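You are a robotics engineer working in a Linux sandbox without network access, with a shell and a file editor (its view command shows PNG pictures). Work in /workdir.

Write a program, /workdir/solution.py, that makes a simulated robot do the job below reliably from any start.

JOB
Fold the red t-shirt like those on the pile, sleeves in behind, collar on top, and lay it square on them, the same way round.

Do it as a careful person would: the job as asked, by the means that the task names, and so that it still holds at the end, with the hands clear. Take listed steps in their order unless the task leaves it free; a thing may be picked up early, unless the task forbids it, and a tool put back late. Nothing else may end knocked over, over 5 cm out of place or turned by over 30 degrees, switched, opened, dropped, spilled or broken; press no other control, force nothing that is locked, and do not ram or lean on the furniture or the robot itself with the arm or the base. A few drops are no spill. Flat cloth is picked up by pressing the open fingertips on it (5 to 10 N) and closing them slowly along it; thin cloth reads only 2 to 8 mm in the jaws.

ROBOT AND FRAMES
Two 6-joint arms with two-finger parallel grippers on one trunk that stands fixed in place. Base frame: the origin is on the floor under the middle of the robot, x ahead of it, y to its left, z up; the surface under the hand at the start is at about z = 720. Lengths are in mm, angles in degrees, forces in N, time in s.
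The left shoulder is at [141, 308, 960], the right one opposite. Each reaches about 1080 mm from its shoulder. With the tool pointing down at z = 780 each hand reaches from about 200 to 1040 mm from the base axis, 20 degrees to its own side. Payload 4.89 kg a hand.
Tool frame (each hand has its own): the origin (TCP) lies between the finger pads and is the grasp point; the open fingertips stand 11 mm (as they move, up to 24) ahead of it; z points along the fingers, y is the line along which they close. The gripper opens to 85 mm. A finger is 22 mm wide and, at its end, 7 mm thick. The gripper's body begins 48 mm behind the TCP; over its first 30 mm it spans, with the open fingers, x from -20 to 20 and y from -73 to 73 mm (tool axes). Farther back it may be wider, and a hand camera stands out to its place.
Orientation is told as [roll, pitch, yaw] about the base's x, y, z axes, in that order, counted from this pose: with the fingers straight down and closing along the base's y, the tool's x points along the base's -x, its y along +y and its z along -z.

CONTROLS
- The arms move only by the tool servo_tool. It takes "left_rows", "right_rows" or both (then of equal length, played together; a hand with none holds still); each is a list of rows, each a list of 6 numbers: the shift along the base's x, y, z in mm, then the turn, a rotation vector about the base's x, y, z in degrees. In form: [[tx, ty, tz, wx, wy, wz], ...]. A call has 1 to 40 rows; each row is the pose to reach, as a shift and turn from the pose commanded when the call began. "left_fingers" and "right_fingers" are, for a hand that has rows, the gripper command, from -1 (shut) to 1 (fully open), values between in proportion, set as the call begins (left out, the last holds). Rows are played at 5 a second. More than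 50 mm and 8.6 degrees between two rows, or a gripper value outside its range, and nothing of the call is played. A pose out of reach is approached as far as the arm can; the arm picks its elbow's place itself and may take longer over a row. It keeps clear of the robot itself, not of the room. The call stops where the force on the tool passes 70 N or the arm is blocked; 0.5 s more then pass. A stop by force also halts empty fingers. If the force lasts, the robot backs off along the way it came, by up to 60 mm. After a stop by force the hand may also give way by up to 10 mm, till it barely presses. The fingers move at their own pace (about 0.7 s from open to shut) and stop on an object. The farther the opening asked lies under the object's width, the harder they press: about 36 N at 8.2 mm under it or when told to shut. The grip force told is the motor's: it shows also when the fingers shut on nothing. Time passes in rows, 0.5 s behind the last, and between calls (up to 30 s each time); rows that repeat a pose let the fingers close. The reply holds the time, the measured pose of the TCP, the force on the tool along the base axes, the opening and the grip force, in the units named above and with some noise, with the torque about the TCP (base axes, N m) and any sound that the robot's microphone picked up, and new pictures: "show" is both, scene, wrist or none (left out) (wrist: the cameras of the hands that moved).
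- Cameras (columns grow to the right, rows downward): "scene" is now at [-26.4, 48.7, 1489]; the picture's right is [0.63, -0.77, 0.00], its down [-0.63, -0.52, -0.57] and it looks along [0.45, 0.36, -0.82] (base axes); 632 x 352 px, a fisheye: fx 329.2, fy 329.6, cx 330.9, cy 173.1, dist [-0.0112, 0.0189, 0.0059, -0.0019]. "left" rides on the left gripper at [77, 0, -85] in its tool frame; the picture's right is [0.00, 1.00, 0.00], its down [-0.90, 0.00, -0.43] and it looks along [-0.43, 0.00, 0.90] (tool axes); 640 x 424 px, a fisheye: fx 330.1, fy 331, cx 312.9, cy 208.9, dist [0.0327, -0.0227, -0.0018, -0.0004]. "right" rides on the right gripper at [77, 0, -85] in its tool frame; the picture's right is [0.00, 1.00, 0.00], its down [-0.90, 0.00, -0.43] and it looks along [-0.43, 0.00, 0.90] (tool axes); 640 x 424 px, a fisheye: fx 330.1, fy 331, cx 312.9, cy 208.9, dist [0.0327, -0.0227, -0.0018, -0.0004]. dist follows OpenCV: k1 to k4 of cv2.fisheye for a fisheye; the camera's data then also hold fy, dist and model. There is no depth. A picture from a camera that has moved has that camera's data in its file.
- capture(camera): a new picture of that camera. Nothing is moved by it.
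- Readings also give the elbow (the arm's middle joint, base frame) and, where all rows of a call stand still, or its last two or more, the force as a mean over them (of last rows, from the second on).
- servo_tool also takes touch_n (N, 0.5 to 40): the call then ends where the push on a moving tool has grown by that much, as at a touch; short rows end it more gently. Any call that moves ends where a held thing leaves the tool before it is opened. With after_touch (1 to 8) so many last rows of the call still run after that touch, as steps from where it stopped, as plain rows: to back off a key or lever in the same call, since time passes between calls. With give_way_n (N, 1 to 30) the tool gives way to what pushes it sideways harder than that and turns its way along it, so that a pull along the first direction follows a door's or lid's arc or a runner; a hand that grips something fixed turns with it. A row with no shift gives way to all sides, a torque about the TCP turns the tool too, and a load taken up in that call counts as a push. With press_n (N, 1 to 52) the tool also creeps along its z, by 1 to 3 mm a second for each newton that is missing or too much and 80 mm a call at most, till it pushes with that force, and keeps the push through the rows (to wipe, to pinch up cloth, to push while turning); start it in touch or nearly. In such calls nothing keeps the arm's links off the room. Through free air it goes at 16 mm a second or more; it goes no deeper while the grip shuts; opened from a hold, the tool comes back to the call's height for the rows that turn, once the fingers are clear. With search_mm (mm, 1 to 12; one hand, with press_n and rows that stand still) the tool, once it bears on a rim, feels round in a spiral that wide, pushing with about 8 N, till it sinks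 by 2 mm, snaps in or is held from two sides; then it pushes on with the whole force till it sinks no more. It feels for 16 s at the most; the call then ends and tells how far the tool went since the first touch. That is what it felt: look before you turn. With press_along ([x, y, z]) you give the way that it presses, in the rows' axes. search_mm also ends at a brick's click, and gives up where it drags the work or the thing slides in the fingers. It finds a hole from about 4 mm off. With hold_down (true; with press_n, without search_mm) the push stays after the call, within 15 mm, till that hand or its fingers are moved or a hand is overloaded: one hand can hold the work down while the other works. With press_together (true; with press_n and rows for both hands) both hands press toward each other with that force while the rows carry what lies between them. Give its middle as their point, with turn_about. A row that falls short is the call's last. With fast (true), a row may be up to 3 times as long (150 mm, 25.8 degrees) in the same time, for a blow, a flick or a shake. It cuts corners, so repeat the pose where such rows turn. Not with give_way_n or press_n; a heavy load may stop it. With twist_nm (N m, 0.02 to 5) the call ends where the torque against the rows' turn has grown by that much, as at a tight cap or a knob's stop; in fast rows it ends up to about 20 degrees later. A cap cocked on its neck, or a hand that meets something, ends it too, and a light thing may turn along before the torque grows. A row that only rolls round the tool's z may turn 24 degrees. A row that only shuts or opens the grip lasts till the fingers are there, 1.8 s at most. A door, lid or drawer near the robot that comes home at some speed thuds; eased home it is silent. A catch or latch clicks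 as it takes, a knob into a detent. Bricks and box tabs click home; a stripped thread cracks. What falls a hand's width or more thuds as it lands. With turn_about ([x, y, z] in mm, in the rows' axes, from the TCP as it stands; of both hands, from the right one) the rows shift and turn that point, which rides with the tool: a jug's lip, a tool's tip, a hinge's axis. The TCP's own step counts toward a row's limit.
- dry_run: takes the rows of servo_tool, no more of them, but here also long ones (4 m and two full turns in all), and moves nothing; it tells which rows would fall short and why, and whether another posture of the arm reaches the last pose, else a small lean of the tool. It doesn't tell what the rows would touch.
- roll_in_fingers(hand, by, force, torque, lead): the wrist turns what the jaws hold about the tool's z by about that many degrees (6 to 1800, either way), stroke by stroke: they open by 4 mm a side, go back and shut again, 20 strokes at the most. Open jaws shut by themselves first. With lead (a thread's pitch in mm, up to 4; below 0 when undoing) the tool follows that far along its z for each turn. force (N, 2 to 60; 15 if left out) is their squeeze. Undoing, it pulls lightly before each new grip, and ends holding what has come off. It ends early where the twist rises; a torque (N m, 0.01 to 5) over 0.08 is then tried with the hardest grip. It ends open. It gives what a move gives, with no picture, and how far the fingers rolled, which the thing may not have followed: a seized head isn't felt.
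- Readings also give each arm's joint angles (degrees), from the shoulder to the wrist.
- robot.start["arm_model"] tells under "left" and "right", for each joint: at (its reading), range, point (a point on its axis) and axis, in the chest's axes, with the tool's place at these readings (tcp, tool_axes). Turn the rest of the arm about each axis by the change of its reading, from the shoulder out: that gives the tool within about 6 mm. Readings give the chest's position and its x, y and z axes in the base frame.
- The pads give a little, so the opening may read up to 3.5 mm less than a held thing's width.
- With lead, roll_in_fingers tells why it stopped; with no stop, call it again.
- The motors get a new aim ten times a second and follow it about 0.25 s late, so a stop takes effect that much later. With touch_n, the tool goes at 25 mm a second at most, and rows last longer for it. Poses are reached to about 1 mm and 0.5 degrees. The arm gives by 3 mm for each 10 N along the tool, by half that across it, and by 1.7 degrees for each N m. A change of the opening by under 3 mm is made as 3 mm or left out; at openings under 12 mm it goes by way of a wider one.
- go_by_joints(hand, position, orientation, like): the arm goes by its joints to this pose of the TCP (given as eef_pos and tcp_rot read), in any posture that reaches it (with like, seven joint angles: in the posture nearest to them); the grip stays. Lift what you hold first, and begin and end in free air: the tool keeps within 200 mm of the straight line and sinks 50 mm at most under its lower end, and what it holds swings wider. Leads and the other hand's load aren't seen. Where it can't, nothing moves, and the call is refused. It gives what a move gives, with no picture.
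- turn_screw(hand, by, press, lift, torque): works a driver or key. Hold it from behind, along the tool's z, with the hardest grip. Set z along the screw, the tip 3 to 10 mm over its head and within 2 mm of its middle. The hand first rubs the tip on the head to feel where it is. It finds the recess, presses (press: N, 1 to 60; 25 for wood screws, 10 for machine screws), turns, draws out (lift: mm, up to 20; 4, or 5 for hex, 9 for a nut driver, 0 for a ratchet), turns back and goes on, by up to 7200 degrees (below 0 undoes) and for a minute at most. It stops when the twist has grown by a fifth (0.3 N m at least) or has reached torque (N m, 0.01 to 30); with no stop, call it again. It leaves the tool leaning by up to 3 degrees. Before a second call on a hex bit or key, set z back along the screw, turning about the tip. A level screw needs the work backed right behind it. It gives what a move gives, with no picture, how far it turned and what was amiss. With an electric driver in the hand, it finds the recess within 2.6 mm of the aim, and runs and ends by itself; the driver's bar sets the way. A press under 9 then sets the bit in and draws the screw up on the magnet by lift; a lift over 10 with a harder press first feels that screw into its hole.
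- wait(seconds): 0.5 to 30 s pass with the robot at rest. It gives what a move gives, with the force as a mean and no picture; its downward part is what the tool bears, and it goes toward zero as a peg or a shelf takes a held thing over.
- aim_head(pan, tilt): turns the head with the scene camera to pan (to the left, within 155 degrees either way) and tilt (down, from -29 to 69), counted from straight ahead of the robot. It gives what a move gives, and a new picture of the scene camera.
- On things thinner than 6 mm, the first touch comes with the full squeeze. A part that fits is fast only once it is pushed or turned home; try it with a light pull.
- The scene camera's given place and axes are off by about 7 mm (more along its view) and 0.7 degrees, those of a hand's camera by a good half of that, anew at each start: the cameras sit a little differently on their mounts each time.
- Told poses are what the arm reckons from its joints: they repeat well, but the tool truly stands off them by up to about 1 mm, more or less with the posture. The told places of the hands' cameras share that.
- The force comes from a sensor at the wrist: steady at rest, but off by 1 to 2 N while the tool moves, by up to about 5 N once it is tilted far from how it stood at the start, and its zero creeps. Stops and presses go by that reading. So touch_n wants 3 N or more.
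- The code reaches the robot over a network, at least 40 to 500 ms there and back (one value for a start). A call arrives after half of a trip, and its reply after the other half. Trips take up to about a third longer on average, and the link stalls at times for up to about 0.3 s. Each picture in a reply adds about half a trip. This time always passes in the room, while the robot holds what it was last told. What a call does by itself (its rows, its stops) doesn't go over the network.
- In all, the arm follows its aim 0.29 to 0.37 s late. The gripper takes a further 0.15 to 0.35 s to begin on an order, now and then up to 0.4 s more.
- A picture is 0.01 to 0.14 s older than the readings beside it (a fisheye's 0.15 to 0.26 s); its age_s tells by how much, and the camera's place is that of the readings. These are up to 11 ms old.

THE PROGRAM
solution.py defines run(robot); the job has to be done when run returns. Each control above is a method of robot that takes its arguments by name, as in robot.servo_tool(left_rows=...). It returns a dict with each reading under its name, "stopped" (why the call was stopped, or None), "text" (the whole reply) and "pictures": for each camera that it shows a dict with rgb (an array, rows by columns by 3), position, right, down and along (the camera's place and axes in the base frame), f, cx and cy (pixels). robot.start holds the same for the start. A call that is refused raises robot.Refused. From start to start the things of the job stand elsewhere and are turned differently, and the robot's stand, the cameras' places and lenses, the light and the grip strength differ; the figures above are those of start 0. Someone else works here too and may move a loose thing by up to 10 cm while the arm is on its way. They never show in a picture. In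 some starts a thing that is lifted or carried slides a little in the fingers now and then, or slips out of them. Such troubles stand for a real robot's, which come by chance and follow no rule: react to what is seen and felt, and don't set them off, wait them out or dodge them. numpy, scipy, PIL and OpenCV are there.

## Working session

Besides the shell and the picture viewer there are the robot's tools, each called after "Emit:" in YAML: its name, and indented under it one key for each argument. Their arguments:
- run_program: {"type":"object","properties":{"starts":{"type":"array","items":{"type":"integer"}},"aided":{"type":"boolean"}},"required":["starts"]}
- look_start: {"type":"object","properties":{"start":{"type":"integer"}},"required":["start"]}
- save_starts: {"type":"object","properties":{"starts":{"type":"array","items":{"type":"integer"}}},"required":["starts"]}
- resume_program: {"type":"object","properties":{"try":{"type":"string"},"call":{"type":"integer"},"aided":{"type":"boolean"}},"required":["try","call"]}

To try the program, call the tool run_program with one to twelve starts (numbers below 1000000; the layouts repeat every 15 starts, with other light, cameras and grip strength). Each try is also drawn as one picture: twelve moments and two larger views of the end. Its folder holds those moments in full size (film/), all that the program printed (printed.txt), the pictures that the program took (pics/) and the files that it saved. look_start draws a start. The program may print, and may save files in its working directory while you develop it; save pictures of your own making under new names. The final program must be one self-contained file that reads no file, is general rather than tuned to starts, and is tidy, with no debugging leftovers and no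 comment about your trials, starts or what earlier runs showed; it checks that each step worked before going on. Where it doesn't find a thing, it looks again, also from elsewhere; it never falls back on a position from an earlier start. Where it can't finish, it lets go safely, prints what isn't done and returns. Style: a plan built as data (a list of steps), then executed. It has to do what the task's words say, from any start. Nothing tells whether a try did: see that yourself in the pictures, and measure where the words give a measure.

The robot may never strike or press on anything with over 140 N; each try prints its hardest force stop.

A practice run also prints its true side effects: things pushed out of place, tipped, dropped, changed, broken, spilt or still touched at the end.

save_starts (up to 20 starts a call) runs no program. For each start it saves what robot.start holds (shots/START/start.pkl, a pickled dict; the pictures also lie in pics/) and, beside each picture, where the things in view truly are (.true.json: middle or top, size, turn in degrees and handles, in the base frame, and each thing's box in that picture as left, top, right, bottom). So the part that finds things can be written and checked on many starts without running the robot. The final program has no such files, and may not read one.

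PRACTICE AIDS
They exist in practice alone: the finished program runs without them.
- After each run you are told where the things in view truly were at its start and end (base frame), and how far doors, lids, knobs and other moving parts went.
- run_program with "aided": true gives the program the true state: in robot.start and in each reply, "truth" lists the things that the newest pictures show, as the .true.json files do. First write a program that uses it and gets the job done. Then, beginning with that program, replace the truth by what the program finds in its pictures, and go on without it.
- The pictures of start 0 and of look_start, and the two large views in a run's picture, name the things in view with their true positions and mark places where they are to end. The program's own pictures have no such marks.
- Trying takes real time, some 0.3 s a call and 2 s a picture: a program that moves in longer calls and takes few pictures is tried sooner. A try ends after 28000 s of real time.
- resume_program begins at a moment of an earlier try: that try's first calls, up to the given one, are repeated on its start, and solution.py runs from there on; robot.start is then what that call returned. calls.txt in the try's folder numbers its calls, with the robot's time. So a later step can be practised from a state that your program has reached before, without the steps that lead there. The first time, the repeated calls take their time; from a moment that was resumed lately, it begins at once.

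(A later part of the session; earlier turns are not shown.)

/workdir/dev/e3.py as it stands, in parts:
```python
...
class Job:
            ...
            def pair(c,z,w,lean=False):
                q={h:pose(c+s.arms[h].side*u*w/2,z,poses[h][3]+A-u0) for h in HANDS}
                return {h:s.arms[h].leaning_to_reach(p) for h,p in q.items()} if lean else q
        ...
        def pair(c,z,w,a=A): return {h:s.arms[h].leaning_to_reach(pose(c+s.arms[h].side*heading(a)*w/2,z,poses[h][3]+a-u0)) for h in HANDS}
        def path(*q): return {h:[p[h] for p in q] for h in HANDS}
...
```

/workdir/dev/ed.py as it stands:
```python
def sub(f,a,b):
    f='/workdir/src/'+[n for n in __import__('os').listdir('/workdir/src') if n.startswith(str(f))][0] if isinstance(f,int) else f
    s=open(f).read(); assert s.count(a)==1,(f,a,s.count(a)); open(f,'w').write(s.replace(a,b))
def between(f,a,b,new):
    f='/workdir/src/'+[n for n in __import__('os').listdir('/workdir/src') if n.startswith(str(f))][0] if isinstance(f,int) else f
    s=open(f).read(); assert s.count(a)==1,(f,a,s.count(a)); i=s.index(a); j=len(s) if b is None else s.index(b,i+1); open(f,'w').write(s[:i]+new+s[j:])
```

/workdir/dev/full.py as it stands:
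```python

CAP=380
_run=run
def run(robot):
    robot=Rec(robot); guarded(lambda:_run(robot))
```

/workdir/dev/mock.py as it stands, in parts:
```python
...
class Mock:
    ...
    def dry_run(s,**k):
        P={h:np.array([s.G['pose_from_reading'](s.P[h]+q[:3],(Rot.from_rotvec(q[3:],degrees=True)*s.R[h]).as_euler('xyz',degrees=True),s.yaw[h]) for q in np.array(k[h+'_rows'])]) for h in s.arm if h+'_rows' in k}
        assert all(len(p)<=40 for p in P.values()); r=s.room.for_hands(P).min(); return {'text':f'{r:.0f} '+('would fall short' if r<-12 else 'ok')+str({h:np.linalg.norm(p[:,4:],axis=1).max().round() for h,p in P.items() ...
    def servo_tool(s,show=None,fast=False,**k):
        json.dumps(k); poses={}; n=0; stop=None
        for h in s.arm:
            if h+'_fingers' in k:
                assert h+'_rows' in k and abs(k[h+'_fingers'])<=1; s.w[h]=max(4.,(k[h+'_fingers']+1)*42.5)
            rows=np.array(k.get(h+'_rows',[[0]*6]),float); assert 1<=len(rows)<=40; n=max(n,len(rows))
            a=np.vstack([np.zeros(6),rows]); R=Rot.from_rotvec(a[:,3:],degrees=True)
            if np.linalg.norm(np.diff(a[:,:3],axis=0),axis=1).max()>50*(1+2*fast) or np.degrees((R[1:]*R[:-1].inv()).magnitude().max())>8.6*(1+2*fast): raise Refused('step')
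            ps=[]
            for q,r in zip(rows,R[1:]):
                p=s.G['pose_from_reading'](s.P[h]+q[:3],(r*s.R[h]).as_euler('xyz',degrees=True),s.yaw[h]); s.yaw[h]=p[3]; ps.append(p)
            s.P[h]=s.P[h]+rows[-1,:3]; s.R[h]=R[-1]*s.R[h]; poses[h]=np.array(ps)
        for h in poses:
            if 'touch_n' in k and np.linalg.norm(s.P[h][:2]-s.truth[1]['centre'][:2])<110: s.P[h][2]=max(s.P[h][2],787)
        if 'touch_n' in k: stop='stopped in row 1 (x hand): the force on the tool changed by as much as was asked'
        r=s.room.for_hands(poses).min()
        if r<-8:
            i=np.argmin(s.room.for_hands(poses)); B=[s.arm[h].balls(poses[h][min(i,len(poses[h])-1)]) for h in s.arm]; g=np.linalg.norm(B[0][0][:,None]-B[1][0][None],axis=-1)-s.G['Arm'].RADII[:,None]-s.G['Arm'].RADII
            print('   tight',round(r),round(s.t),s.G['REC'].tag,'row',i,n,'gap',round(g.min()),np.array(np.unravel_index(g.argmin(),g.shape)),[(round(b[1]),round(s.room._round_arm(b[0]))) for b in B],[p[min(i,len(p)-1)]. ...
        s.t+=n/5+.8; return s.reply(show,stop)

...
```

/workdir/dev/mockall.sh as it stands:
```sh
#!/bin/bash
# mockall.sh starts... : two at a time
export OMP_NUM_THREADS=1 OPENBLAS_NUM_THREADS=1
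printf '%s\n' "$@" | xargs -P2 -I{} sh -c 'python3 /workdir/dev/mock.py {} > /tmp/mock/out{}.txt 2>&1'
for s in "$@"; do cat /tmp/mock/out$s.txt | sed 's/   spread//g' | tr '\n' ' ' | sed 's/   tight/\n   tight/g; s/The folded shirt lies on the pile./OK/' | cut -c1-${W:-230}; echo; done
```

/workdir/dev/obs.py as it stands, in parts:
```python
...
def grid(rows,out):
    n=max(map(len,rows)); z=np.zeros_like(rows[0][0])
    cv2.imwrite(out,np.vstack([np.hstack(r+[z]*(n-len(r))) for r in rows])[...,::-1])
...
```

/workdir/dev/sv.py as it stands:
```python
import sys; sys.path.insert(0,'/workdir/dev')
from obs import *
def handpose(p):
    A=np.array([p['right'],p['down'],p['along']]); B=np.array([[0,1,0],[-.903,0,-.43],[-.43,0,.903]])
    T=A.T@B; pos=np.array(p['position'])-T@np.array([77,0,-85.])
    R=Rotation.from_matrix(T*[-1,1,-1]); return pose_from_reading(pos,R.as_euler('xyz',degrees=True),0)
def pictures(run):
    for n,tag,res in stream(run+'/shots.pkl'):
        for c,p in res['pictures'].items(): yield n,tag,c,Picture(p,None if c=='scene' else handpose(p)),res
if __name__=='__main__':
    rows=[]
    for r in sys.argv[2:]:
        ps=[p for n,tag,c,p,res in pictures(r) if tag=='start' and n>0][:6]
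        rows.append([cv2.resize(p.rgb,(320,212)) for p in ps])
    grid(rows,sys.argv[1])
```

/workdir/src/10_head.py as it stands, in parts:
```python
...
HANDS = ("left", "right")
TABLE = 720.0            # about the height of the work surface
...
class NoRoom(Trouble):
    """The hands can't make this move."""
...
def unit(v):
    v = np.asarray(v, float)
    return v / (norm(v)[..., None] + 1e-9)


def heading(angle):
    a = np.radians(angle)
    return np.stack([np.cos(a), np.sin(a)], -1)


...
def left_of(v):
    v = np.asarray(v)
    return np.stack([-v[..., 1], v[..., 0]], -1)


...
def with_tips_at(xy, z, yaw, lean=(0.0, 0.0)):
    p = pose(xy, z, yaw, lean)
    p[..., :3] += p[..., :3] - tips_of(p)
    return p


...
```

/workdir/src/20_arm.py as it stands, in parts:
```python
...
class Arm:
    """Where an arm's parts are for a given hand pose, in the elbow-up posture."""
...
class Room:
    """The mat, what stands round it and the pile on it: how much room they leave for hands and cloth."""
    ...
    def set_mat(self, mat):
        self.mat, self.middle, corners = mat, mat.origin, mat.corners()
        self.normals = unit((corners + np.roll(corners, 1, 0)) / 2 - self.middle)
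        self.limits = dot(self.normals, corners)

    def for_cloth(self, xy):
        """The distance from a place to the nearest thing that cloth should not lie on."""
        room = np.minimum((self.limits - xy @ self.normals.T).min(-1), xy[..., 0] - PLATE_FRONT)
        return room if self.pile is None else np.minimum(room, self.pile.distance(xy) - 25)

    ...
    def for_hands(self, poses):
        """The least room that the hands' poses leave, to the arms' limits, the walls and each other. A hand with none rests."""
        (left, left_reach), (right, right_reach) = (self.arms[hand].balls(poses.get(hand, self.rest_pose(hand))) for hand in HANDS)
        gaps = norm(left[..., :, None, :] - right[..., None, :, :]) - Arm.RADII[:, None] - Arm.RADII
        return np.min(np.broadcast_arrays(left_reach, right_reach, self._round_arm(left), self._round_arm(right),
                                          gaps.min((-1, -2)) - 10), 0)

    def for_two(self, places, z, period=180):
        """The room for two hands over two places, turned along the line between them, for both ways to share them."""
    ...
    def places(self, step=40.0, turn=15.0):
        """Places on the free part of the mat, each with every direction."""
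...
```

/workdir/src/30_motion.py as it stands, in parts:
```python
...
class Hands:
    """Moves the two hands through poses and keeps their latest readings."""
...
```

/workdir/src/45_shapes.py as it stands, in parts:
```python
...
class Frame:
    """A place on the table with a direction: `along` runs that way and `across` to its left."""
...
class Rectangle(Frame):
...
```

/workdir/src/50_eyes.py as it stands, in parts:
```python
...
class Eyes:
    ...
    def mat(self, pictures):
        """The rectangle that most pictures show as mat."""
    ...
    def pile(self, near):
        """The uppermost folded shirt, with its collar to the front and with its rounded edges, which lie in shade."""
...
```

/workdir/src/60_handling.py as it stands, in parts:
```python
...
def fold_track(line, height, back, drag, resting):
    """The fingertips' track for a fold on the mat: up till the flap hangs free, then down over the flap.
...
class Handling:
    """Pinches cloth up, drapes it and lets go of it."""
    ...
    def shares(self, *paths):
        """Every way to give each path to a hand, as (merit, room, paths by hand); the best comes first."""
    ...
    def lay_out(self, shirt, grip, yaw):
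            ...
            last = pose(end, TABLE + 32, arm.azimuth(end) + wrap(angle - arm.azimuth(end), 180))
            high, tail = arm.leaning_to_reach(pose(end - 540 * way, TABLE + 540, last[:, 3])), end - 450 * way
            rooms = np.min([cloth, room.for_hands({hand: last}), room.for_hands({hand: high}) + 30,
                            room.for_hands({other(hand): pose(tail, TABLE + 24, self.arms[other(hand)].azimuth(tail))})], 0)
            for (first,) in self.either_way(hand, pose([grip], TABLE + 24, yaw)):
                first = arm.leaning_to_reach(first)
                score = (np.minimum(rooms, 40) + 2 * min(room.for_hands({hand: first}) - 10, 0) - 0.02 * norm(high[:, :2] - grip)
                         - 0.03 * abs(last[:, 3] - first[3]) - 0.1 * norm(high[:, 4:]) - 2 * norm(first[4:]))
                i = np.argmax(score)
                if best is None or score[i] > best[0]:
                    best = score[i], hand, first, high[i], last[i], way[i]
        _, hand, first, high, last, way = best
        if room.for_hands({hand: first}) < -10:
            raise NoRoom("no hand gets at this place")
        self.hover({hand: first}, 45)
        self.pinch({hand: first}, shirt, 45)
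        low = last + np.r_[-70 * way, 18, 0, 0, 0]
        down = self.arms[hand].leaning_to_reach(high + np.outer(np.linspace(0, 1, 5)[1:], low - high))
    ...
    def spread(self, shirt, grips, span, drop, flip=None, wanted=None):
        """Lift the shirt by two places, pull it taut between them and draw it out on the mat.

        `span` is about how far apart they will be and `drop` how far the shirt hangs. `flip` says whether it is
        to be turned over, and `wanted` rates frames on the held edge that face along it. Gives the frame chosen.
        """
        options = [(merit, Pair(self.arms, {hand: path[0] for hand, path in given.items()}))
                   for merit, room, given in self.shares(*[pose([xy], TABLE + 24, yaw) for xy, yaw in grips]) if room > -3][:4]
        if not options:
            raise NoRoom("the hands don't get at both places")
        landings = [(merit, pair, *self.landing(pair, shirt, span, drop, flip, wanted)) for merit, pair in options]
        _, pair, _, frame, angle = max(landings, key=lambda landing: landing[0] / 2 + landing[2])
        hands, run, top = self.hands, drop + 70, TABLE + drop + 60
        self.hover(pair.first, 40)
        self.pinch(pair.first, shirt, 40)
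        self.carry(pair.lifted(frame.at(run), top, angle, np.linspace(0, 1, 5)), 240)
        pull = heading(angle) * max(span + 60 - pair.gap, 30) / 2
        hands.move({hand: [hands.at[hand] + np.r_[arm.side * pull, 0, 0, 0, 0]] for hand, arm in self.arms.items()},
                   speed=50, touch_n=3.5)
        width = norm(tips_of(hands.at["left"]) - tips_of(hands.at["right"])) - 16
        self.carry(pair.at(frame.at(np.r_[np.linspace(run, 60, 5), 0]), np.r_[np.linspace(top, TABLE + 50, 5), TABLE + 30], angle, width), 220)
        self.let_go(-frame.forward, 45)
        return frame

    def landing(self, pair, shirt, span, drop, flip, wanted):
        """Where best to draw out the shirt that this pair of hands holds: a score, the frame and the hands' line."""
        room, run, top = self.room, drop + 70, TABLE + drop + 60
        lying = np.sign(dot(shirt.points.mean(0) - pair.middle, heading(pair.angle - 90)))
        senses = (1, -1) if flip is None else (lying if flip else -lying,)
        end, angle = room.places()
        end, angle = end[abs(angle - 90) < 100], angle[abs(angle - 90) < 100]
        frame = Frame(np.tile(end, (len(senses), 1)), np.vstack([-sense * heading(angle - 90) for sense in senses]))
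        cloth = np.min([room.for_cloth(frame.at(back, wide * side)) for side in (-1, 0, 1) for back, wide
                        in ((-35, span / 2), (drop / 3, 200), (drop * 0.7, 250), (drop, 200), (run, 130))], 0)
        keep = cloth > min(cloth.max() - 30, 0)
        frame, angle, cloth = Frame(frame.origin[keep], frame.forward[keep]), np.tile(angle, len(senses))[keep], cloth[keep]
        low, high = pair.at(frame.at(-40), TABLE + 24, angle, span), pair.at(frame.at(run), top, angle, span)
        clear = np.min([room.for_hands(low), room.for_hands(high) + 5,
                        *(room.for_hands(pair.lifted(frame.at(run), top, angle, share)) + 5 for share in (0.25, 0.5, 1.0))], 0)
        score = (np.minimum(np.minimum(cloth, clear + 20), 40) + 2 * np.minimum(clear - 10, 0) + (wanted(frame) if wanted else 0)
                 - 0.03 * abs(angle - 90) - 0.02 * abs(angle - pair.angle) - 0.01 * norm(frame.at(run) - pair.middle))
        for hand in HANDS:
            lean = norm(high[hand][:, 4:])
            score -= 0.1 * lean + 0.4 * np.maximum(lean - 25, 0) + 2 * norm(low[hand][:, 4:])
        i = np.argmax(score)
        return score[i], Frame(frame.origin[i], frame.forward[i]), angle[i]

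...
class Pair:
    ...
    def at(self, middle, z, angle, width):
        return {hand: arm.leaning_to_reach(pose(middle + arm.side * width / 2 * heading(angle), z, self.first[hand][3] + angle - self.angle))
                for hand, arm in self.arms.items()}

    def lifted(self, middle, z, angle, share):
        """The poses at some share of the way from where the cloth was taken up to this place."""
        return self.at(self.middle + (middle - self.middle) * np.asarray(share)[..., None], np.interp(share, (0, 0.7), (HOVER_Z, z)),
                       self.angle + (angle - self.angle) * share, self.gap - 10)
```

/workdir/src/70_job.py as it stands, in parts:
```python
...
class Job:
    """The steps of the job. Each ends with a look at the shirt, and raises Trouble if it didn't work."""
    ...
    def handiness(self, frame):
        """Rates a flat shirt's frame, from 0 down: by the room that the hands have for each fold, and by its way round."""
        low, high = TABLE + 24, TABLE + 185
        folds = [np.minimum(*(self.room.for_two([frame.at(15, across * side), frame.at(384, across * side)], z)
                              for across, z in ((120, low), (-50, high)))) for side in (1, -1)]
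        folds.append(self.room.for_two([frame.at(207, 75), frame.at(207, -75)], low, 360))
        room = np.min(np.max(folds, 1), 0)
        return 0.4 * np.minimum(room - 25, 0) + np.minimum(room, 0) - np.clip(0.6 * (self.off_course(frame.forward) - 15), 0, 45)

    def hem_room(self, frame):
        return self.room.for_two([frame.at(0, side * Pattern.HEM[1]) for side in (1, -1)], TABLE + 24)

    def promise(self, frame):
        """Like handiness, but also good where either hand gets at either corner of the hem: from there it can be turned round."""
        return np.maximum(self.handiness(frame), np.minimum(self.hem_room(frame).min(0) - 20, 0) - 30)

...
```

```bash
cd /workdir && ls runs/014_start11/film runs/014_start11/pics | head -40; python3 - <<'E'
import sys; sys.path.insert(0,'/workdir/dev')
from sv import *
P=list(pictures('/workdir/runs/014_start11'))
ims=[cv2.resize(P[i][3].rgb,(640,424)) for i in (0,3,5,7)]
grid([ims[:2],ims[2:]],'/workdir/view/a.png')
E
```

```text
runs/014_start11/film:
00_0s.png
01_6s.png
02_6s.png
03_12s.png
04_18s.png
05_18s.png
06_25s.png
07_25s.png
08_31s.png
09_37s.png
10_37s.png
11_39s.png

runs/014_start11/pics:
000_left.json
000_left.png
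000_right.json
000_right.png
000_scene.json
000_scene.png
003_left.json
003_left.png
004_right.json
004_right.png
007_left.json
007_left.png
008_right.json
008_right.png
010_left.json
010_left.png
011_right.json
011_right.png
018_left.json
018_left.png
020_left.json
020_left.png
023_right.json
023_right.png
025_right.json
```

View /workdir/view/a.png

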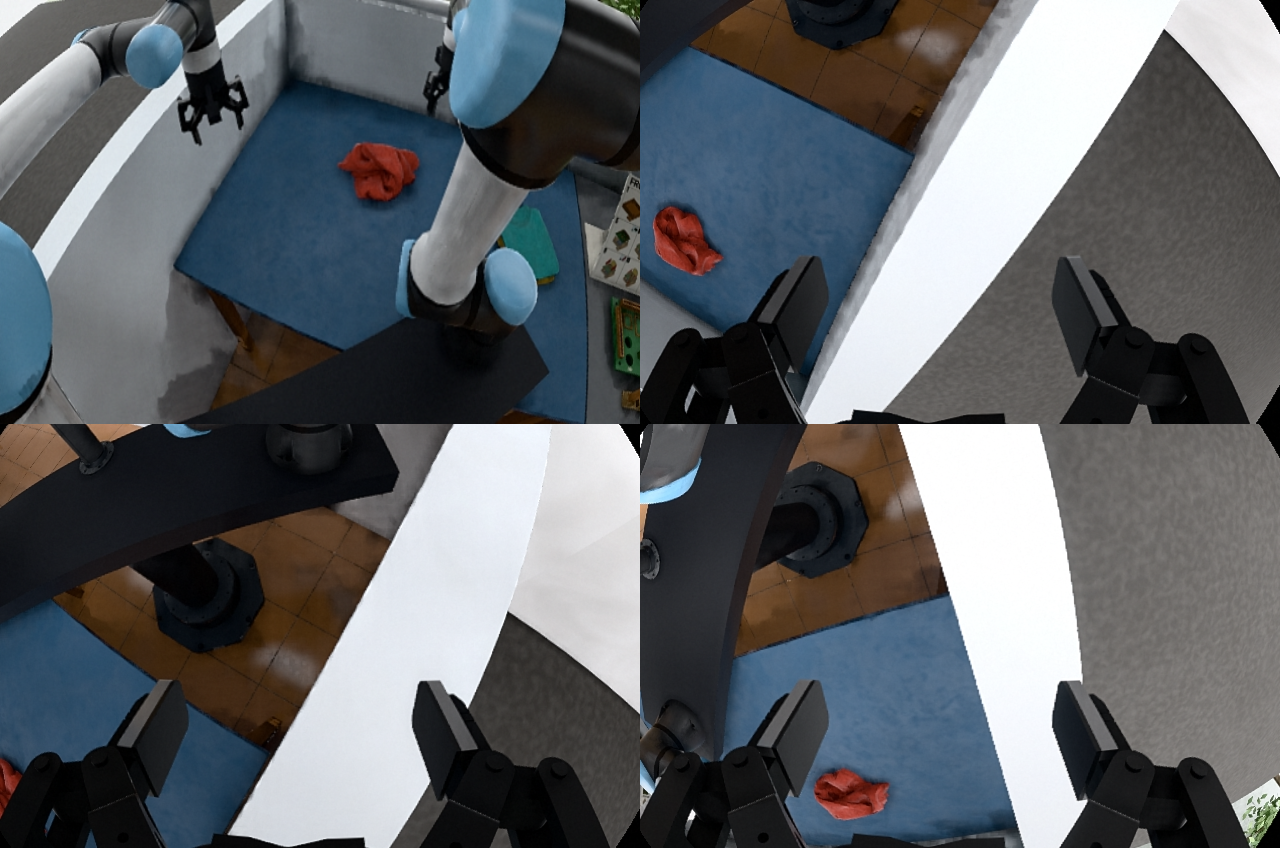

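View /workdir/runs/014_start11/film.png

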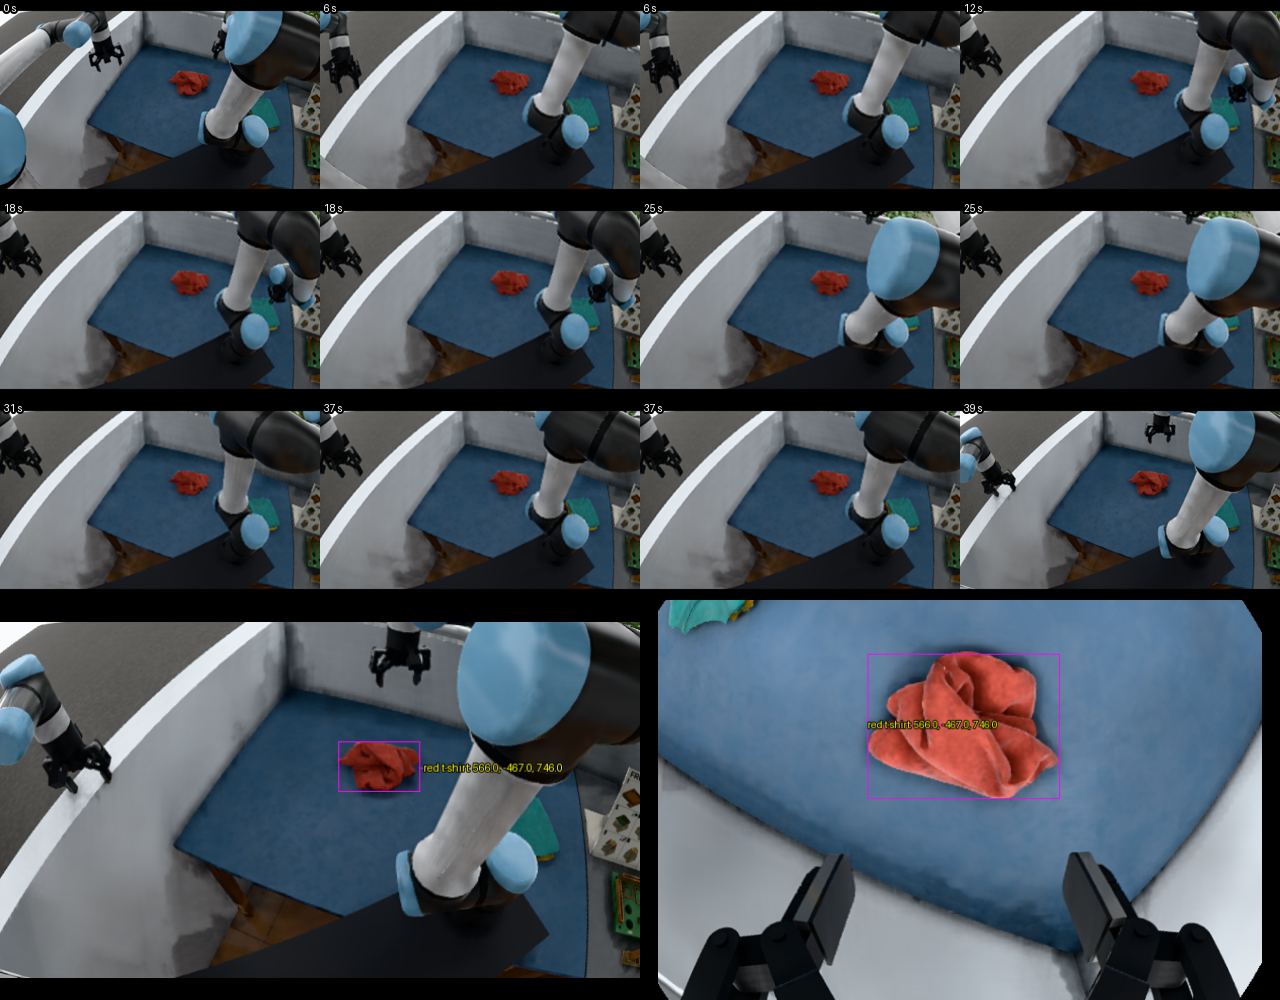

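```bash
cd /workdir && grep -n -A8 ">> fold_side" /tmp/mock/log41.txt | head -30 | cut -c1-200; cat > dev/h1.py <<'E'
import sys,pickle,glob,numpy as np
exec(''.join(open(f).read() for f in sorted(glob.glob('/workdir/src/*.py'))))
S=pickle.load(open('/workdir/shots/0/start.pkl','rb')); arms={h:Arm(S['arm_model'][h],np.array([0,0,960.])) for h in HANDS}
def setup(mat,pile):
    R=Room(arms); R.set_mat(Rectangle(mat[:2],heading(mat[2]),1200,800)); R.pile=Rectangle(pile[:2],heading(pile[2]),229,189); R.pile_top=762
    J=Job.__new__(Job); J.room=R; H=Hands.__new__(Hands); H.room=R; H.arms=arms; J.hands=H; J.handling=Handling(H,None); return J
def true_room(J,frame):
    out=[]
    for side,drag in ((1,25),(-1,0)):
        low,high=frame.at(15,side*97),frame.at(384,side*100); line=Frame((low+high)/2,-side*left_of(unit(high-low))); track=fold_track(line,160,152,drag,12)
        track=np.vstack([track,track[-1]+np.r_[-40*unit(track[-1,4:]),0,0,0,0]]); along=heading(track[:,3]); lifted=np.arange(len(track))[:,None]>0; rs=[]
        for share,parted in itertools.product((1,.5,0),(0,8,16)):
            paths=[with_tips_at(track[:,:2]+o*along,track[:,2],track[:,3],share*28*track[:,4:]-parted*np.sign(o)*along*lifted) for o in (184,-184)]
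            rs.append(max(o[1] for o in J.handling.shares(*paths)))
        out.append(round(max(rs)))
    return out
if __name__=='__main__':
    J=setup((407,-496,45.5),(173,-756,-21)); R=J.room
    xy,a=R.places(); fr=Frame(xy,heading(a))
    cloth=np.min([R.for_cloth(fr.at(b,w*s)) for s in (-1,0,1) for b,w in ((-35,145),(147,200),(308,250),(440,200),(510,130))],0); k=cloth>-10
    fr=Frame(xy[k],heading(a[k])); h=J.handiness(fr); print(k.sum())
    for i in np.argsort(-h)[:25]:
        f=Frame(fr.origin[i],fr.forward[i]); print(f.origin,a[k][i],round(h[i]),round(cloth[k][i]),true_room(J,f))
    f=Frame((407,-298),heading(0)); print(J.handiness(f),true_room(J,f))
E
python3 dev/h1.py
```

```text
132:>> fold_side 1 25
133-#110 [9] t=171.6 n=8 right=-0.06 left=-0.06  |l 402 -204 811.2 r 0 0 1 F 0 0 0 w40.0 |r 766 -200 811.1 r 0 0 1 F 0 0 0 w40.0
134-   dry: -12 would fall short{'left': np.float64(14.0), 'right': np.float64(14.0)}
135-  = can_follow False
136-#111 [9] t=173.8 n=7 right=-0.06 left=-0.06  |l 402 -204 811.2 r 0 0 1 F 0 0 0 w40.0 |r 766 -200 811.1 r 0 0 1 F 0 0 0 w40.0
137-   dry: -12 would fall short{'left': np.float64(0.0), 'right': np.float64(0.0)}
138-  = can_follow False
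139-!! trouble in fold_side the hands have no room for this fold
140-#112 [9] t=176.2 n=8 left=0.18  |l 402 -204 900.0 r 0 0 1 F 0 0 0 w50.0
818
[407. -96.] -75.0 0 16 [23, 40]
[407. -96.] -30.0 0 -4 [-10, 73]
[407. -96.] -45.0 0 67 [7, 62]
[407. -96.] -60.0 0 47 [9, 53]
[ 367. -136.] -45.0 0 70 [50, 18]
[ 367. -136.] -30.0 0 49 [47, 27]
[ 407. -136.] -75.0 0 44 [46, 40]
[ 447. -136.] -45.0 0 68 [3, 71]
[ 407. -136.] -45.0 0 96 [27, 43]
[ 407. -136.] -30.0 0 24 [19, 54]
[ 447. -136.] -30.0 0 -4 [-9, 71]
[ 407. -136.] -60.0 0 75 [31, 49]
[ 367. -136.] -60.0 0 47 [55, 15]
[ 407. -176.] -45.0 0 110 [48, 25]
[ 767. -336.] 150.0 0 18 [39, 36]
[ 767. -416.] 150.0 0 74 [1, 52]
[ 407. -176.] -30.0 0 53 [47, 31]
[ 367. -176.] -15.0 0 9 [3, 20]
[ 367. -176.] -30.0 0 77 [52, 13]
[ 407. -216.] -30.0 0 70 [47, 11]
[ 687. -416.] 135.0 0 33 [20, 43]
[ 727. -416.] 135.0 0 61 [47, 20]
[ 647. -416.] 135.0 0 4 [-4, 67]
[ 447. -176.] -30.0 0 25 [19, 50]
[ 407. -216.] -15.0 0 10 [3, 26]
-21.604305936537592 [-8, 15]
```

```bash
cd /workdir && python3 - <<'E'
import sys; sys.path.insert(0,'dev')
from ed import *
sub(70,"0.4 * np.minimum(room - 25, 0) + np.minimum(room, 0) -","0.4 * np.minimum(room - 25, 0) + 2 * np.minimum(room, 0) -")
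sub(70,"self.hem_room(frame).min(0) - 20, 0) - 30)","self.hem_room(frame).min(0) - 15, 0) - 25)")
sub('dev/mock.py',"if r<-12 else 'ok'","if r<-15 else 'ok'")
sub('dev/mock.py',"if r<-8:","if r<-12:")
E
python3 dev/build.py dev/full.py && W=250 dev/mockall.sh 41 56 0 30 45 1 31 3 33 4 34 5 35 50 6 36 7 37 9 39 10 40 12 42 57 13 43 14 44 | grep -v '^$'
```

```text
start 41  470 [ 367. -378.] 15.0;
   tight -30 85 hold_by_sleeves row 14 15 gap -20 [ 1 14] [(144, 338), (23, 338)] [[237, -157, 1160, -180, 0, 0], [237, -600, 1160, 18, 0, 0]] 
   tight -34 89 hold_by_sleeves row 1 3 gap -24 [ 3 13] [(141, 338), (37, 338)] [[237, -141, 1160, -180, 0, 0], [237, -615, 1160, 18, 0, 0]]  440 [ 687. -378.] -180.0; 290 [ 407. -298.] 0.0; 290 [ 407. -298.] 0.0; 290 [ 407. -298.] 0.0;
   tight -12 178 fold_side row 8 18 gap -2 [ 7 14] [(41, 164), (175, 352)] [[403, -356, 904, 1, 0, 0], [768, -352, 904, 1, 0, 0]] Could not fold it in half and lay it on the pile: the hands have no room for this fold.  470 [ 367. -378.] 15.0;
   tight -30 269 hold_by_sleeves row 14 15 gap -20 [ 1 14] [(144, 338), (23, 338)] [[237, -157, 1160, -180, 0, 0], [237, -600, 1160, 18, 0, 0]] 
   tight -34 273 hold_by_sleeves row 1 3 gap -24 [ 3 13] [(141, 338), (37, 338)] [[237, -141, 1160, -180, 0, 0], [237, -615, 1160, 18, 0, 0]]  440 [ 687. -378.] -180.0; 290 [ 407. -298.] 0.0; 290 [ 407. -298.] 0.0; 290 [ 407. -298.] 0.0;
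   tight -12 362 fold_side row 8 18 gap -2 [ 7 14] [(41, 164), (175, 352)] [[403, -356, 904, 1, 0, 0], [768, -352, 904, 1, 0, 0]] late t 394.2    one-handed cpu 19 
start 56  470 [ 367. -378.] 15.0;
   tight -24 84 hold_by_sleeves row 12 13 gap -14 [ 4 14] [(105, 338), (88, 338)] [[277, -196, 1160, -14, 0, 0], [277, -640, 1160, 4, 0, 0]] 
   tight -18 88 hold_by_sleeves row 0 3 gap -8 [ 4 14] [(110, 338), (94, 338)] [[277, -189, 1160, -14, 0, 0], [277, -647, 1160, 4, 0, 0]]  440 [ 727. -418.] -180.0;
   tight -21 96 hold_by_sleeves row 1 9 gap 295 [13 15] [(-21, 429), (112, 396)] [[764, -179, 993, -14, 6, -5], [767, -655, 993, 4, 0, 0]]  290 [ 407. -298.] 0.0; 290 [ 407. -298.] 0.0; 290 [ 407. -298.] 0.0;
   tight -12 176 fold_side row 8 18 gap -2 [ 7 14] [(41, 164), (175, 352)] [[403, -356, 904, 1, 0, 0], [768, -352, 904, 1, 0, 0]] Could not fold it in half and lay it on the pile: the hands have no room for this fold.  470 [ 367. -378.] 15.0;
   tight -24 268 hold_by_sleeves row 12 13 gap -14 [ 4 14] [(105, 338), (88, 338)] [[277, -197, 1160, -14, 0, 0], [277, -640, 1160, 4, 0, 0]] 
   tight -18 271 hold_by_sleeves row 0 3 gap -8 [ 4 14] [(110, 338), (94, 338)] [[277, -189, 1160, -14, 0, 0], [277, -647, 1160, 4, 0, 0]]  440 [ 727. -418.] -180.0;
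   tight -21 279 hold_by_sleeves row 1 9 gap 295 [13 15] [(-21, 429), (112, 396)] [[764, -179, 993, -14, 6, -5], [767, -655, 993, 4, 0, 0]]  290 [ 407. -298.] 0.0; 290 [ 407. -298.] 0.0; 290 [ 407. -298.] 0.0;
   tight -12 359 fold_side row 8 18 gap -2 [ 7 14] [(41, 164), (175, 352)] [[403, -356, 904, 1, 0, 0], [768, -352, 904, 1, 0, 0]] late t 391.4    one-handed cpu 18 
start 0  470 [793. 325.] 165.0; 440 [753. 285.] -180.0; 290 [433. 285.] 0.0;OK t 222.8    one-handed cpu 11 
start 30  470 [793. 325.] 165.0;
   tight -38 94 hold_by_sleeves row 8 9 gap -28 [16  4] [(204, 232), (204, 63)] [[517, 630, 840, -13, 0, 0], [280, 220, 840, -33, 0, 0]]  440 [433. 405.] -30.0; 290 [793. 205.] -180.0; 290 [793. 205.] -180.0; 290 [793. 205.] -180.0;OK t 270.4    one-
start 45  470 [793. 325.] 165.0; 440 [433. 405.] -30.0; 290 [793. 205.] -180.0; 290 [793. 205.] -180.0; 290 [793. 205.] -180.0;OK t 269.2    one-handed cpu 14 
start 1 
   tight -16 65 hold_by_ends row 6 22 gap -6 [14  6] [(198, 349), (204, 122)] [[665, 126, 944, -8, 0, 0], [258, 196, 944, -7, 0, 0]]  470 [671. 180.] -150.0; 440 [831. 100.] -180.0; 290 [351.  60.] 0.0;OK t 189.8    two-handed cpu 9 
start 31 
   tight -16 65 hold_by_ends row 6 22 gap -6 [14  6] [(198, 349), (204, 122)] [[665, 126, 944, -8, 0, 0], [258, 196, 944, -7, 0, 0]]  470 [671. 180.] -150.0; 440 [351. -20.] 15.0;
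   tight -15 120 hold_by_hem row 3 4 gap -5 [14  1] [(192, 398), (40, 398)] [[523, 466, 1220, -15, 0, 0], [228, 293, 1220, 75, 2, 8]]  290 [631. -60.] 120.0; 290 [391.  20.] 15.0;OK t 222.2    two-handed cpu 11 
start 3  470 [815. 150.] -180.0; 440 [855. 110.] -180.0; 290 [375. 230.] -15.0;OK t 183.0    two-handed cpu 9 
start 33  470 [815. 150.] -180.0; 440 [415. 190.] -15.0;
   tight -18 111 hold_by_hem row 3 4 gap -8 [14  1] [(173, 398), (37, 397)] [[547, 516, 1220, -15, 0, 0], [251, 340, 1219, 75, 4, 15]]  290 [655. -10.] 120.0; 290 [375.  30.] 15.0;OK t 209.4    two-handed cpu 11 
start 4  470 [821. 159.] -180.0; 440 [821. 119.] -180.0; 290 [381. 159.] 0.0;OK t 180.0    two-handed cpu 9 
start 34  470 [821. 159.] -180.0; 440 [421. 199.] -15.0;
   tight -25 110 hold_by_hem row 3 4 gap -15 [14  1] [(197, 398), (47, 398)] [[513, 486, 1220, -16, 0, 0], [217, 311, 1220, 74, 3, 12]]  290 [621. -41.] 120.0; 290 [381.  39.] 15.0;OK t 208.8    two-handed cpu 11 
start 5  470 [850. 235.] 165.0; 440 [850. 195.] 165.0; 290 [410. 195.] 0.0;OK t 225.0    one-handed cpu 11 
start 35  470 [850. 235.] 165.0; 440 [530. 435.] -45.0; 290 [850. 155.] -180.0; 290 [850. 155.] -180.0; 290 [850. 155.] -180.0;OK t 268.4    one-handed cpu 16 
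start 50  470 [850. 235.] 165.0; 440 [570. 395.] -60.0; 290 [850. 155.] -180.0; 290 [850. 155.] -180.0; 290 [850. 155.] -180.0;OK t 269.2    one-handed cpu 16 
start 6  470 [791. 230.] -180.0; 440 [791. 230.] -180.0; 290 [431. 230.] 0.0;OK t 181.6    two-handed cpu 8 
start 36  470 [791. 230.] -180.0; 440 [391. 270.] 0.0; 290 [791. 150.] 165.0; 290 [791. 150.] 165.0; 290 [791. 150.] 165.0;OK t 263.8    one-handed cpu 12 
start 7  470 [840. 160.] -180.0; 440 [840. 120.] -180.0; 290 [360.  80.] 0.0;OK t 180.6    two-handed cpu 9 
start 37  470 [840. 160.] -180.0; 440 [400.  40.] 15.0;
   tight -20 109 hold_by_hem row 3 4 gap -10 [13  5] [(123, 440), (28, 397)] [[632, 456, 1220, -30, 0, 0], [301, 361, 1219, 60, 6, 19]]  290 [600. -80.] 105.0; 290 [400.  -0.] 15.0;OK t 207.8    two-handed cpu 11 
start 9  470 [820. 209.] -180.0; 440 [820. 169.] -180.0; 290 [380. 249.] -15.0;OK t 182.4    two-handed cpu 8 
start 39  470 [820. 209.] -180.0; 440 [420. 289.] -15.0; 290 [780. 129.] -180.0; 290 [780. 129.] -180.0; 290 [780. 129.] -180.0;OK t 262.8    one-handed cpu 13 
start 10  470 [840. 158.] -180.0; 440 [840. 118.] -180.0; 290 [400. 158.] 0.0;OK t 181.0    two-handed cpu 9 
start 40  470 [840. 158.] -180.0;
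   tight -35 89 hold_by_sleeves row 7 15 gap -25 [13  6] [(53, 454), (77, 158)] [[837, 133, 935, -75, 0, 0], [363, 133, 935, -93, 0, 0]] 
   tight -62 93 hold_by_sleeves row 8 9 gap -52 [14  7] [(125, 416), (30, 123)] [[837, 398, 840, -75, 0, 0], [363, 398, 840, -93, 0, 0]]  440 [600. 358.] -90.0;
   tight -44 96 hold_by_sleeves row 0 9 gap -34 [14  7] [(108, 411), (30, 123)] [[837, 398, 915, -75, 0, 0], [363, 398, 840, -93, 0, 0]]  290 [400.  78.] 15.0;OK t 188.4    two-handed cpu 9 
start 12  470 [810. 321.] 165.0; 440 [810. 281.] 165.0; 290 [410. 281.] 0.0; 290 [410. 281.] 0.0; 290 [410. 281.] 0.0;OK t 233.2    two-handed cpu 10 
start 42  470 [810. 321.] 165.0; 440 [450. 361.] -15.0; 290 [850. 201.] -180.0; 290 [850. 201.] -180.0; 290 [850. 201.] -180.0;OK t 269.4    one-handed cpu 12 
start 57  470 [810. 321.] 165.0; 440 [450. 361.] -15.0; 290 [850. 201.] -180.0; 290 [850. 201.] -180.0; 290 [850. 201.] -180.0;OK t 268.6    one-handed cpu 13 
start 13 
   tight -16 66 hold_by_ends row 6 22 gap -6 [14  6] [(199, 348), (204, 122)] [[665, 125, 944, -9, 0, 0], [257, 195, 944, -8, 0, 0]]  470 [671. 179.] -150.0; 440 [831. 139.] -180.0; 290 [391. 139.] 0.0;OK t 190.2    two-handed cpu 9 
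start 43 
   tight -16 66 hold_by_ends row 6 22 gap -6 [14  6] [(199, 348), (204, 122)] [[665, 125, 944, -9, 0, 0], [257, 195, 944, -8, 0, 0]]  470 [671. 179.] -150.0; 440 [391. 179.] -15.0;
   tight -23 121 hold_by_hem row 3 4 gap -13 [14  1] [(189, 398), (30, 397)] [[523, 505, 1220, -15, 0, 0], [227, 331, 1219, 75, 3, 12]]  290 [631. -21.] 120.0; 290 [391.  59.] 15.0;OK t 219.8    two-handed cpu 11 
start 14  470 [810. 139.] -180.0; 440 [810.  99.] -180.0; 290 [370. 139.] 0.0;OK t 181.6    two-handed cpu 9 
start 44  470 [810. 139.] -180.0; 440 [410. 179.] 0.0;
   tight -23 111 hold_by_hem row 3 4 gap -13 [14  1] [(204, 398), (45, 398)] [[503, 465, 1220, -15, 0, 0], [207, 292, 1220, 75, 2, 8]]  290 [610. -61.] 120.0; 290 [370.  99.] 15.0;OK t 212.8    two-handed cpu 10 
```

```bash
cd /workdir && python3 - <<'E'
import sys; sys.path.insert(0,'dev')
from ed import *
between(60,"        low, high = pair.at(frame.at(-40)","        score = (np.minimum(np.minimum(cloth, clear","""        low, high = pair.at(frame.at(-40), TABLE + 24, angle, span), pair.at(frame.at(run), top, angle, span)
        passed = [pair.lifted(frame.at(run), top, angle, share) for share in (0.0, 0.25, 0.5, 0.75, 1.0)]
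        passed += [high, pair.at(frame.at(run / 2), (TABLE + top) / 2, angle, span), pair.at(frame.at(-40), TABLE + 120, angle, span)]
        clear = np.min([room.for_hands(low), *(room.for_hands(poses) + 5 for poses in passed)], 0)
""")
sub(60,"""        i = np.argmax(score)
        return score[i], Frame(""","""        i = np.argmax(np.where(clear > -18, score, -np.inf))
        return score[i] if clear[i] > -18 else -np.inf, Frame(""")
sub(60,"""        if not options:
            raise NoRoom("the hands don't get at both places")
        landings = [(merit, pair, *self.landing(pair, shirt, span, drop, flip, wanted)) for merit, pair in options]
""","""        landings = [(merit, pair, *self.landing(pair, shirt, span, drop, flip, wanted)) for merit, pair in options]
        if not any(np.isfinite(landing[2]) for landing in landings):
            raise NoRoom("the hands have no room to lift the shirt by both places")
""")
sub(70,"""        folds.append(self.room.for_two([frame.at(207, 75), frame.at(207, -75)], low, 360))
""","""        folds.append(np.minimum(*(self.room.for_two([frame.at(along, 72), frame.at(along, -72)], z, 360)
                                  for along, z in ((200, low), (100, high + 70), (360, low)))))
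""")
sub(70,"np.minimum(*(self.room.for_two([frame.at(15","np.minimum.reduce([self.room.for_two([frame.at(15")
sub(70,"for across, z in ((120, low), (-50, high)))) for side","for across, z in ((120, low), (-50, high))]) for side")
sub(70,"np.minimum(*(self.room.for_two([frame.at(along","np.minimum.reduce([self.room.for_two([frame.at(along")
sub(70,"(360, low)))))","(360, low))]))")
E
python3 dev/build.py dev/full.py && W=250 dev/mockall.sh 11 41 56 30 40 1 34 36 12 38 32| grep -v '^$'; cat dev/seq.py; grep -h "^OBS" runs/01[0-3]_start13/log.txt | cut -c1-200
```

```text
start 11  470 [ 367. -378.] 15.0; 440 [ 367. -418.] 15.0; 290 [ 647. -418.] 135.0;
   tight -18 137 fold_side row 7 9 gap -8 [ 6 15] [(175, 43), (204, 211)] [[272, -280, 817, -45, 0, 0], [533, -537, 817, -45, 0, 0]] OK t 221.6    one-handed cpu 11 
start 41  470 [ 367. -378.] 15.0;
   tight -14 85 hold_by_sleeves row 15 16 gap -2 [ 3 13] [(83, 338), (-14, 338)] [[309, -168, 1160, -195, 0, 0], [195, -596, 1160, 3, 0, 0]] 
   tight -21 89 hold_by_sleeves row 2 3 gap -11 [ 3 13] [(78, 338), (5, 338)] [[315, -145, 1160, -195, 0, 0], [189, -618, 1160, 3, 0, 0]]  440 [ 687. -498.] 165.0; 290 [ 327. -338.] 15.0; 290 [ 327. -338.] 15.0; 290 [ 327. -338.] 15.0;OK t 270.0    o
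start 56  470 [ 367. -378.] 15.0; 470 [ 367. -378.] 15.0; 470 [ 367. -338.] 0.0; 470 [ 407. -378.] 15.0; 470 [ 367. -378.] 15.0;Could not spread the shirt out, face up: the shirt does not come to lie flat. Could not spread the shirt out, face up: the
start 30  470 [793. 325.] 165.0; 440 [433. 365.] -15.0; 290 [793. 205.] -180.0; 290 [793. 205.] -180.0; 290 [793. 205.] -180.0;OK t 268.6    one-handed cpu 21 
start 40  470 [800. 158.] -180.0; 440 [440. 198.] -15.0;
   tight -23 111 hold_by_hem row 3 4 gap -13 [13  5] [(95, 451), (39, 396)] [[672, 455, 1220, -30, 0, 0], [340, 358, 1218, 60, 9, 22]]  290 [640. -82.] 105.0; 290 [400.  78.] 15.0;OK t 210.0    two-handed cpu 14 
start 1 
   tight -16 65 hold_by_ends row 6 22 gap -6 [14  6] [(198, 349), (204, 122)] [[665, 126, 944, -8, 0, 0], [258, 196, 944, -7, 0, 0]]  470 [671. 180.] -150.0; 440 [831. 100.] -180.0; 290 [351.  60.] 0.0;OK t 189.8    two-handed cpu 12 
start 34  470 [821. 159.] -180.0; 440 [421. 199.] -15.0;
   tight -25 110 hold_by_hem row 3 4 gap -15 [14  1] [(197, 398), (47, 398)] [[513, 486, 1220, -16, 0, 0], [217, 311, 1220, 74, 3, 12]]  290 [621. -41.] 120.0; 290 [381.  39.] 15.0;OK t 208.8    two-handed cpu 14 
start 36  470 [791. 230.] -180.0; 440 [391. 270.] 0.0; 290 [791. 150.] 165.0; 290 [791. 150.] 165.0; 290 [791. 150.] 165.0;OK t 263.8    one-handed cpu 16 
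start 12  470 [810. 321.] 165.0; 440 [810. 281.] 165.0; 290 [410. 241.] 0.0;OK t 187.2    two-handed cpu 10 
start 38  470 [ 416. -320.] 30.0; 440 [ 616. -320.] 120.0; 290 [ 656. -320.] 135.0;OK t 229.2    one-handed cpu 12 
start 32  470 [ 720. -113.] -150.0; 440 [ 440. -313.] 45.0;
   tight -17 114 hold_by_hem row 3 4 gap -7 [ 2 14] [(48, 397), (186, 398)] [[237, -305, 1219, -75, 3, -12], [533, -479, 1220, 15, 0, 0]]  290 [640.  47.] -120.0;
   tight -17 137 hold_by_hem row 3 4 gap -7 [ 2 14] [(48, 397), (186, 398)] [[237, -305, 1219, -75, 3, -12], [533, -479, 1220, 15, 0, 0]]  290 [640.  47.] -120.0;
   tight -17 160 hold_by_hem row 3 4 gap -7 [ 2 14] [(48, 397), (186, 398)] [[237, -305, 1219, -75, 3, -12], [533, -479, 1220, 15, 0, 0]]  290 [640.  47.] -120.0;
   tight -12 214 turn_onto_pile row 4 5 gap -2 [6 7] [(204, 212), (92, 280)] [[512, -81, 808, -30, 0, 0], [633, -150, 808, 150, 0, 0]] 
   tight -12 216 turn_onto_pile row 0 1 gap -2 [6 7] [(204, 212), (92, 262)] [[512, -81, 762, -30, 0, 0], [633, -150, 762, 150, 0, 0]] 
   tight -13 217 turn_onto_pile row 1 6 gap -3 [6 7] [(204, 212), (92, 262)] [[512, -81, 753, -30, 0, 0], [633, -150, 762, 150, 0, 0]] 
   tight -13 219 turn_onto_pile row 3 6 gap -3 [6 7] [(204, 149), (92, 187)] [[512, -81, 734, -30, 0, 0], [633, -150, 744, 150, 0, 0]] 
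   tight -12 221 turn_onto_pile row 0 1 gap -2 [6 7] [(204, 178), (92, 177)] [[512, -81, 741, -30, 0, 0], [633, -150, 741, 150, 0, 0]] OK t 273.8    one-handed cpu 17 
import sys; sys.path.insert(0,'/workdir/dev')
from obs import *
half=float(sys.argv[2]); cell=float(sys.argv[3]); per=int(sys.argv[4]); ims=[]; flat=[]
for r in sys.argv[5:]:
    r,*sel=r.split(':'); row=[]
    for tag,n,ps,T in observations('runs/'+r):
        if sel and not any(tag.startswith(s) for s in sel[0].split(',')): continue
        z=T['centre'][2] if T else 724
        row.append(tile(ps,T,f"{r.split('start')[1]} {tag[:14]} #{n} {T['lies_open'] if T else ''}",half,cell,z)[0])
    if per<0: flat+=row
    else: ims+=[row[i:i+per] for i in range(0,len(row),per)]
if per<0: ims=[flat[i:i-per] for i in range(0,len(flat),-per)]
grid(ims,sys.argv[1])
OBS start 4 [572. 103.] area 80916.0 print 6512.0 {'centre': [589.0, 114.0, 727.0], 'top_z': 742.0, 'own_corners': [[353.0, 91.0, 722.0], [388.0, 21.0, 721.0], [714.0, 178.0, 726.0], [699.0, 100.0, 72
OBS start 17 [ 617. -275.] area 30320.0 print 2784.0 {'centre': [616.0, -286.0, 783.0], 'top_z': 814.0, 'own_corners': [[702.0, -208.0, 759.0], [711.0, -308.0, 771.0], [704.0, -247.0, 774.0], [699.0, 
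OBS start 4 [571. 103.] area 80912.0 print 6520.0 {'centre': [589.0, 114.0, 727.0], 'top_z': 742.0, 'own_corners': [[353.0, 91.0, 722.0], [388.0, 21.0, 721.0], [714.0, 178.0, 726.0], [699.0, 100.0, 72
OBS start 19 [655.3 114.7] area 43476.0 print 0.0 {'centre': [657.0, 128.0, 731.0], 'top_z': 751.0, 'own_corners': [[547.0, 147.0, 722.0], [576.0, 44.0, 724.0], [585.0, 103.0, 728.0], [600.0, 118.0, 7
OBS start 32 [ 582. -310.] area 37428.0 print 4500.0 {'centre': [583.0, -308.0, 777.0], 'top_z': 807.0, 'own_corners': [[656.0, -239.0, 772.0], [695.0, -313.0, 775.0], [658.0, -282.0, 791.0], [630.0, 
OBS start 4 [571. 103.] area 80912.0 print 6520.0 {'centre': [589.0, 114.0, 727.0], 'top_z': 742.0, 'own_corners': [[353.0, 91.0, 722.0], [388.0, 21.0, 721.0], [714.0, 178.0, 726.0], [699.0, 100.0, 72
OBS start 16 [576.1 112.3] area 44872.0 print 6360.0 {'centre': [568.0, 109.0, 733.0], 'top_z': 753.0, 'own_corners': [[649.0, 182.0, 724.0], [653.0, 62.0, 725.0], [638.0, 132.0, 726.0], [598.0, 97.0,
OBS start 28 [ 621. -296.] area 39752.0 print 3280.0 {'centre': [611.0, -306.0, 774.0], 'top_z': 825.0, 'own_corners': [[686.0, -219.0, 767.0], [698.0, -349.0, 769.0], [676.0, -291.0, 768.0], [635.0, 
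OBS start 4 [ 582. -311.] area 37520.0 print 4520.0 {'centre': [583.0, -308.0, 777.0], 'top_z': 807.0, 'own_corners': [[656.0, -239.0, 772.0], [695.0, -313.0, 775.0], [658.0, -282.0, 791.0], [630.0, -
OBS start 16 [ 582. -306.] area 39564.0 print 5416.0 {'centre': [583.0, -308.0, 775.0], 'top_z': 805.0, 'own_corners': [[651.0, -229.0, 769.0], [701.0, -324.0, 774.0], [662.0, -284.0, 777.0], [629.0, 
OBS start 28 [ 583. -306.] area 39952.0 print 5504.0 {'centre': [584.0, -310.0, 775.0], 'top_z': 804.0, 'own_corners': [[651.0, -229.0, 768.0], [702.0, -326.0, 775.0], [663.0, -286.0, 775.0], [631.0, 
```

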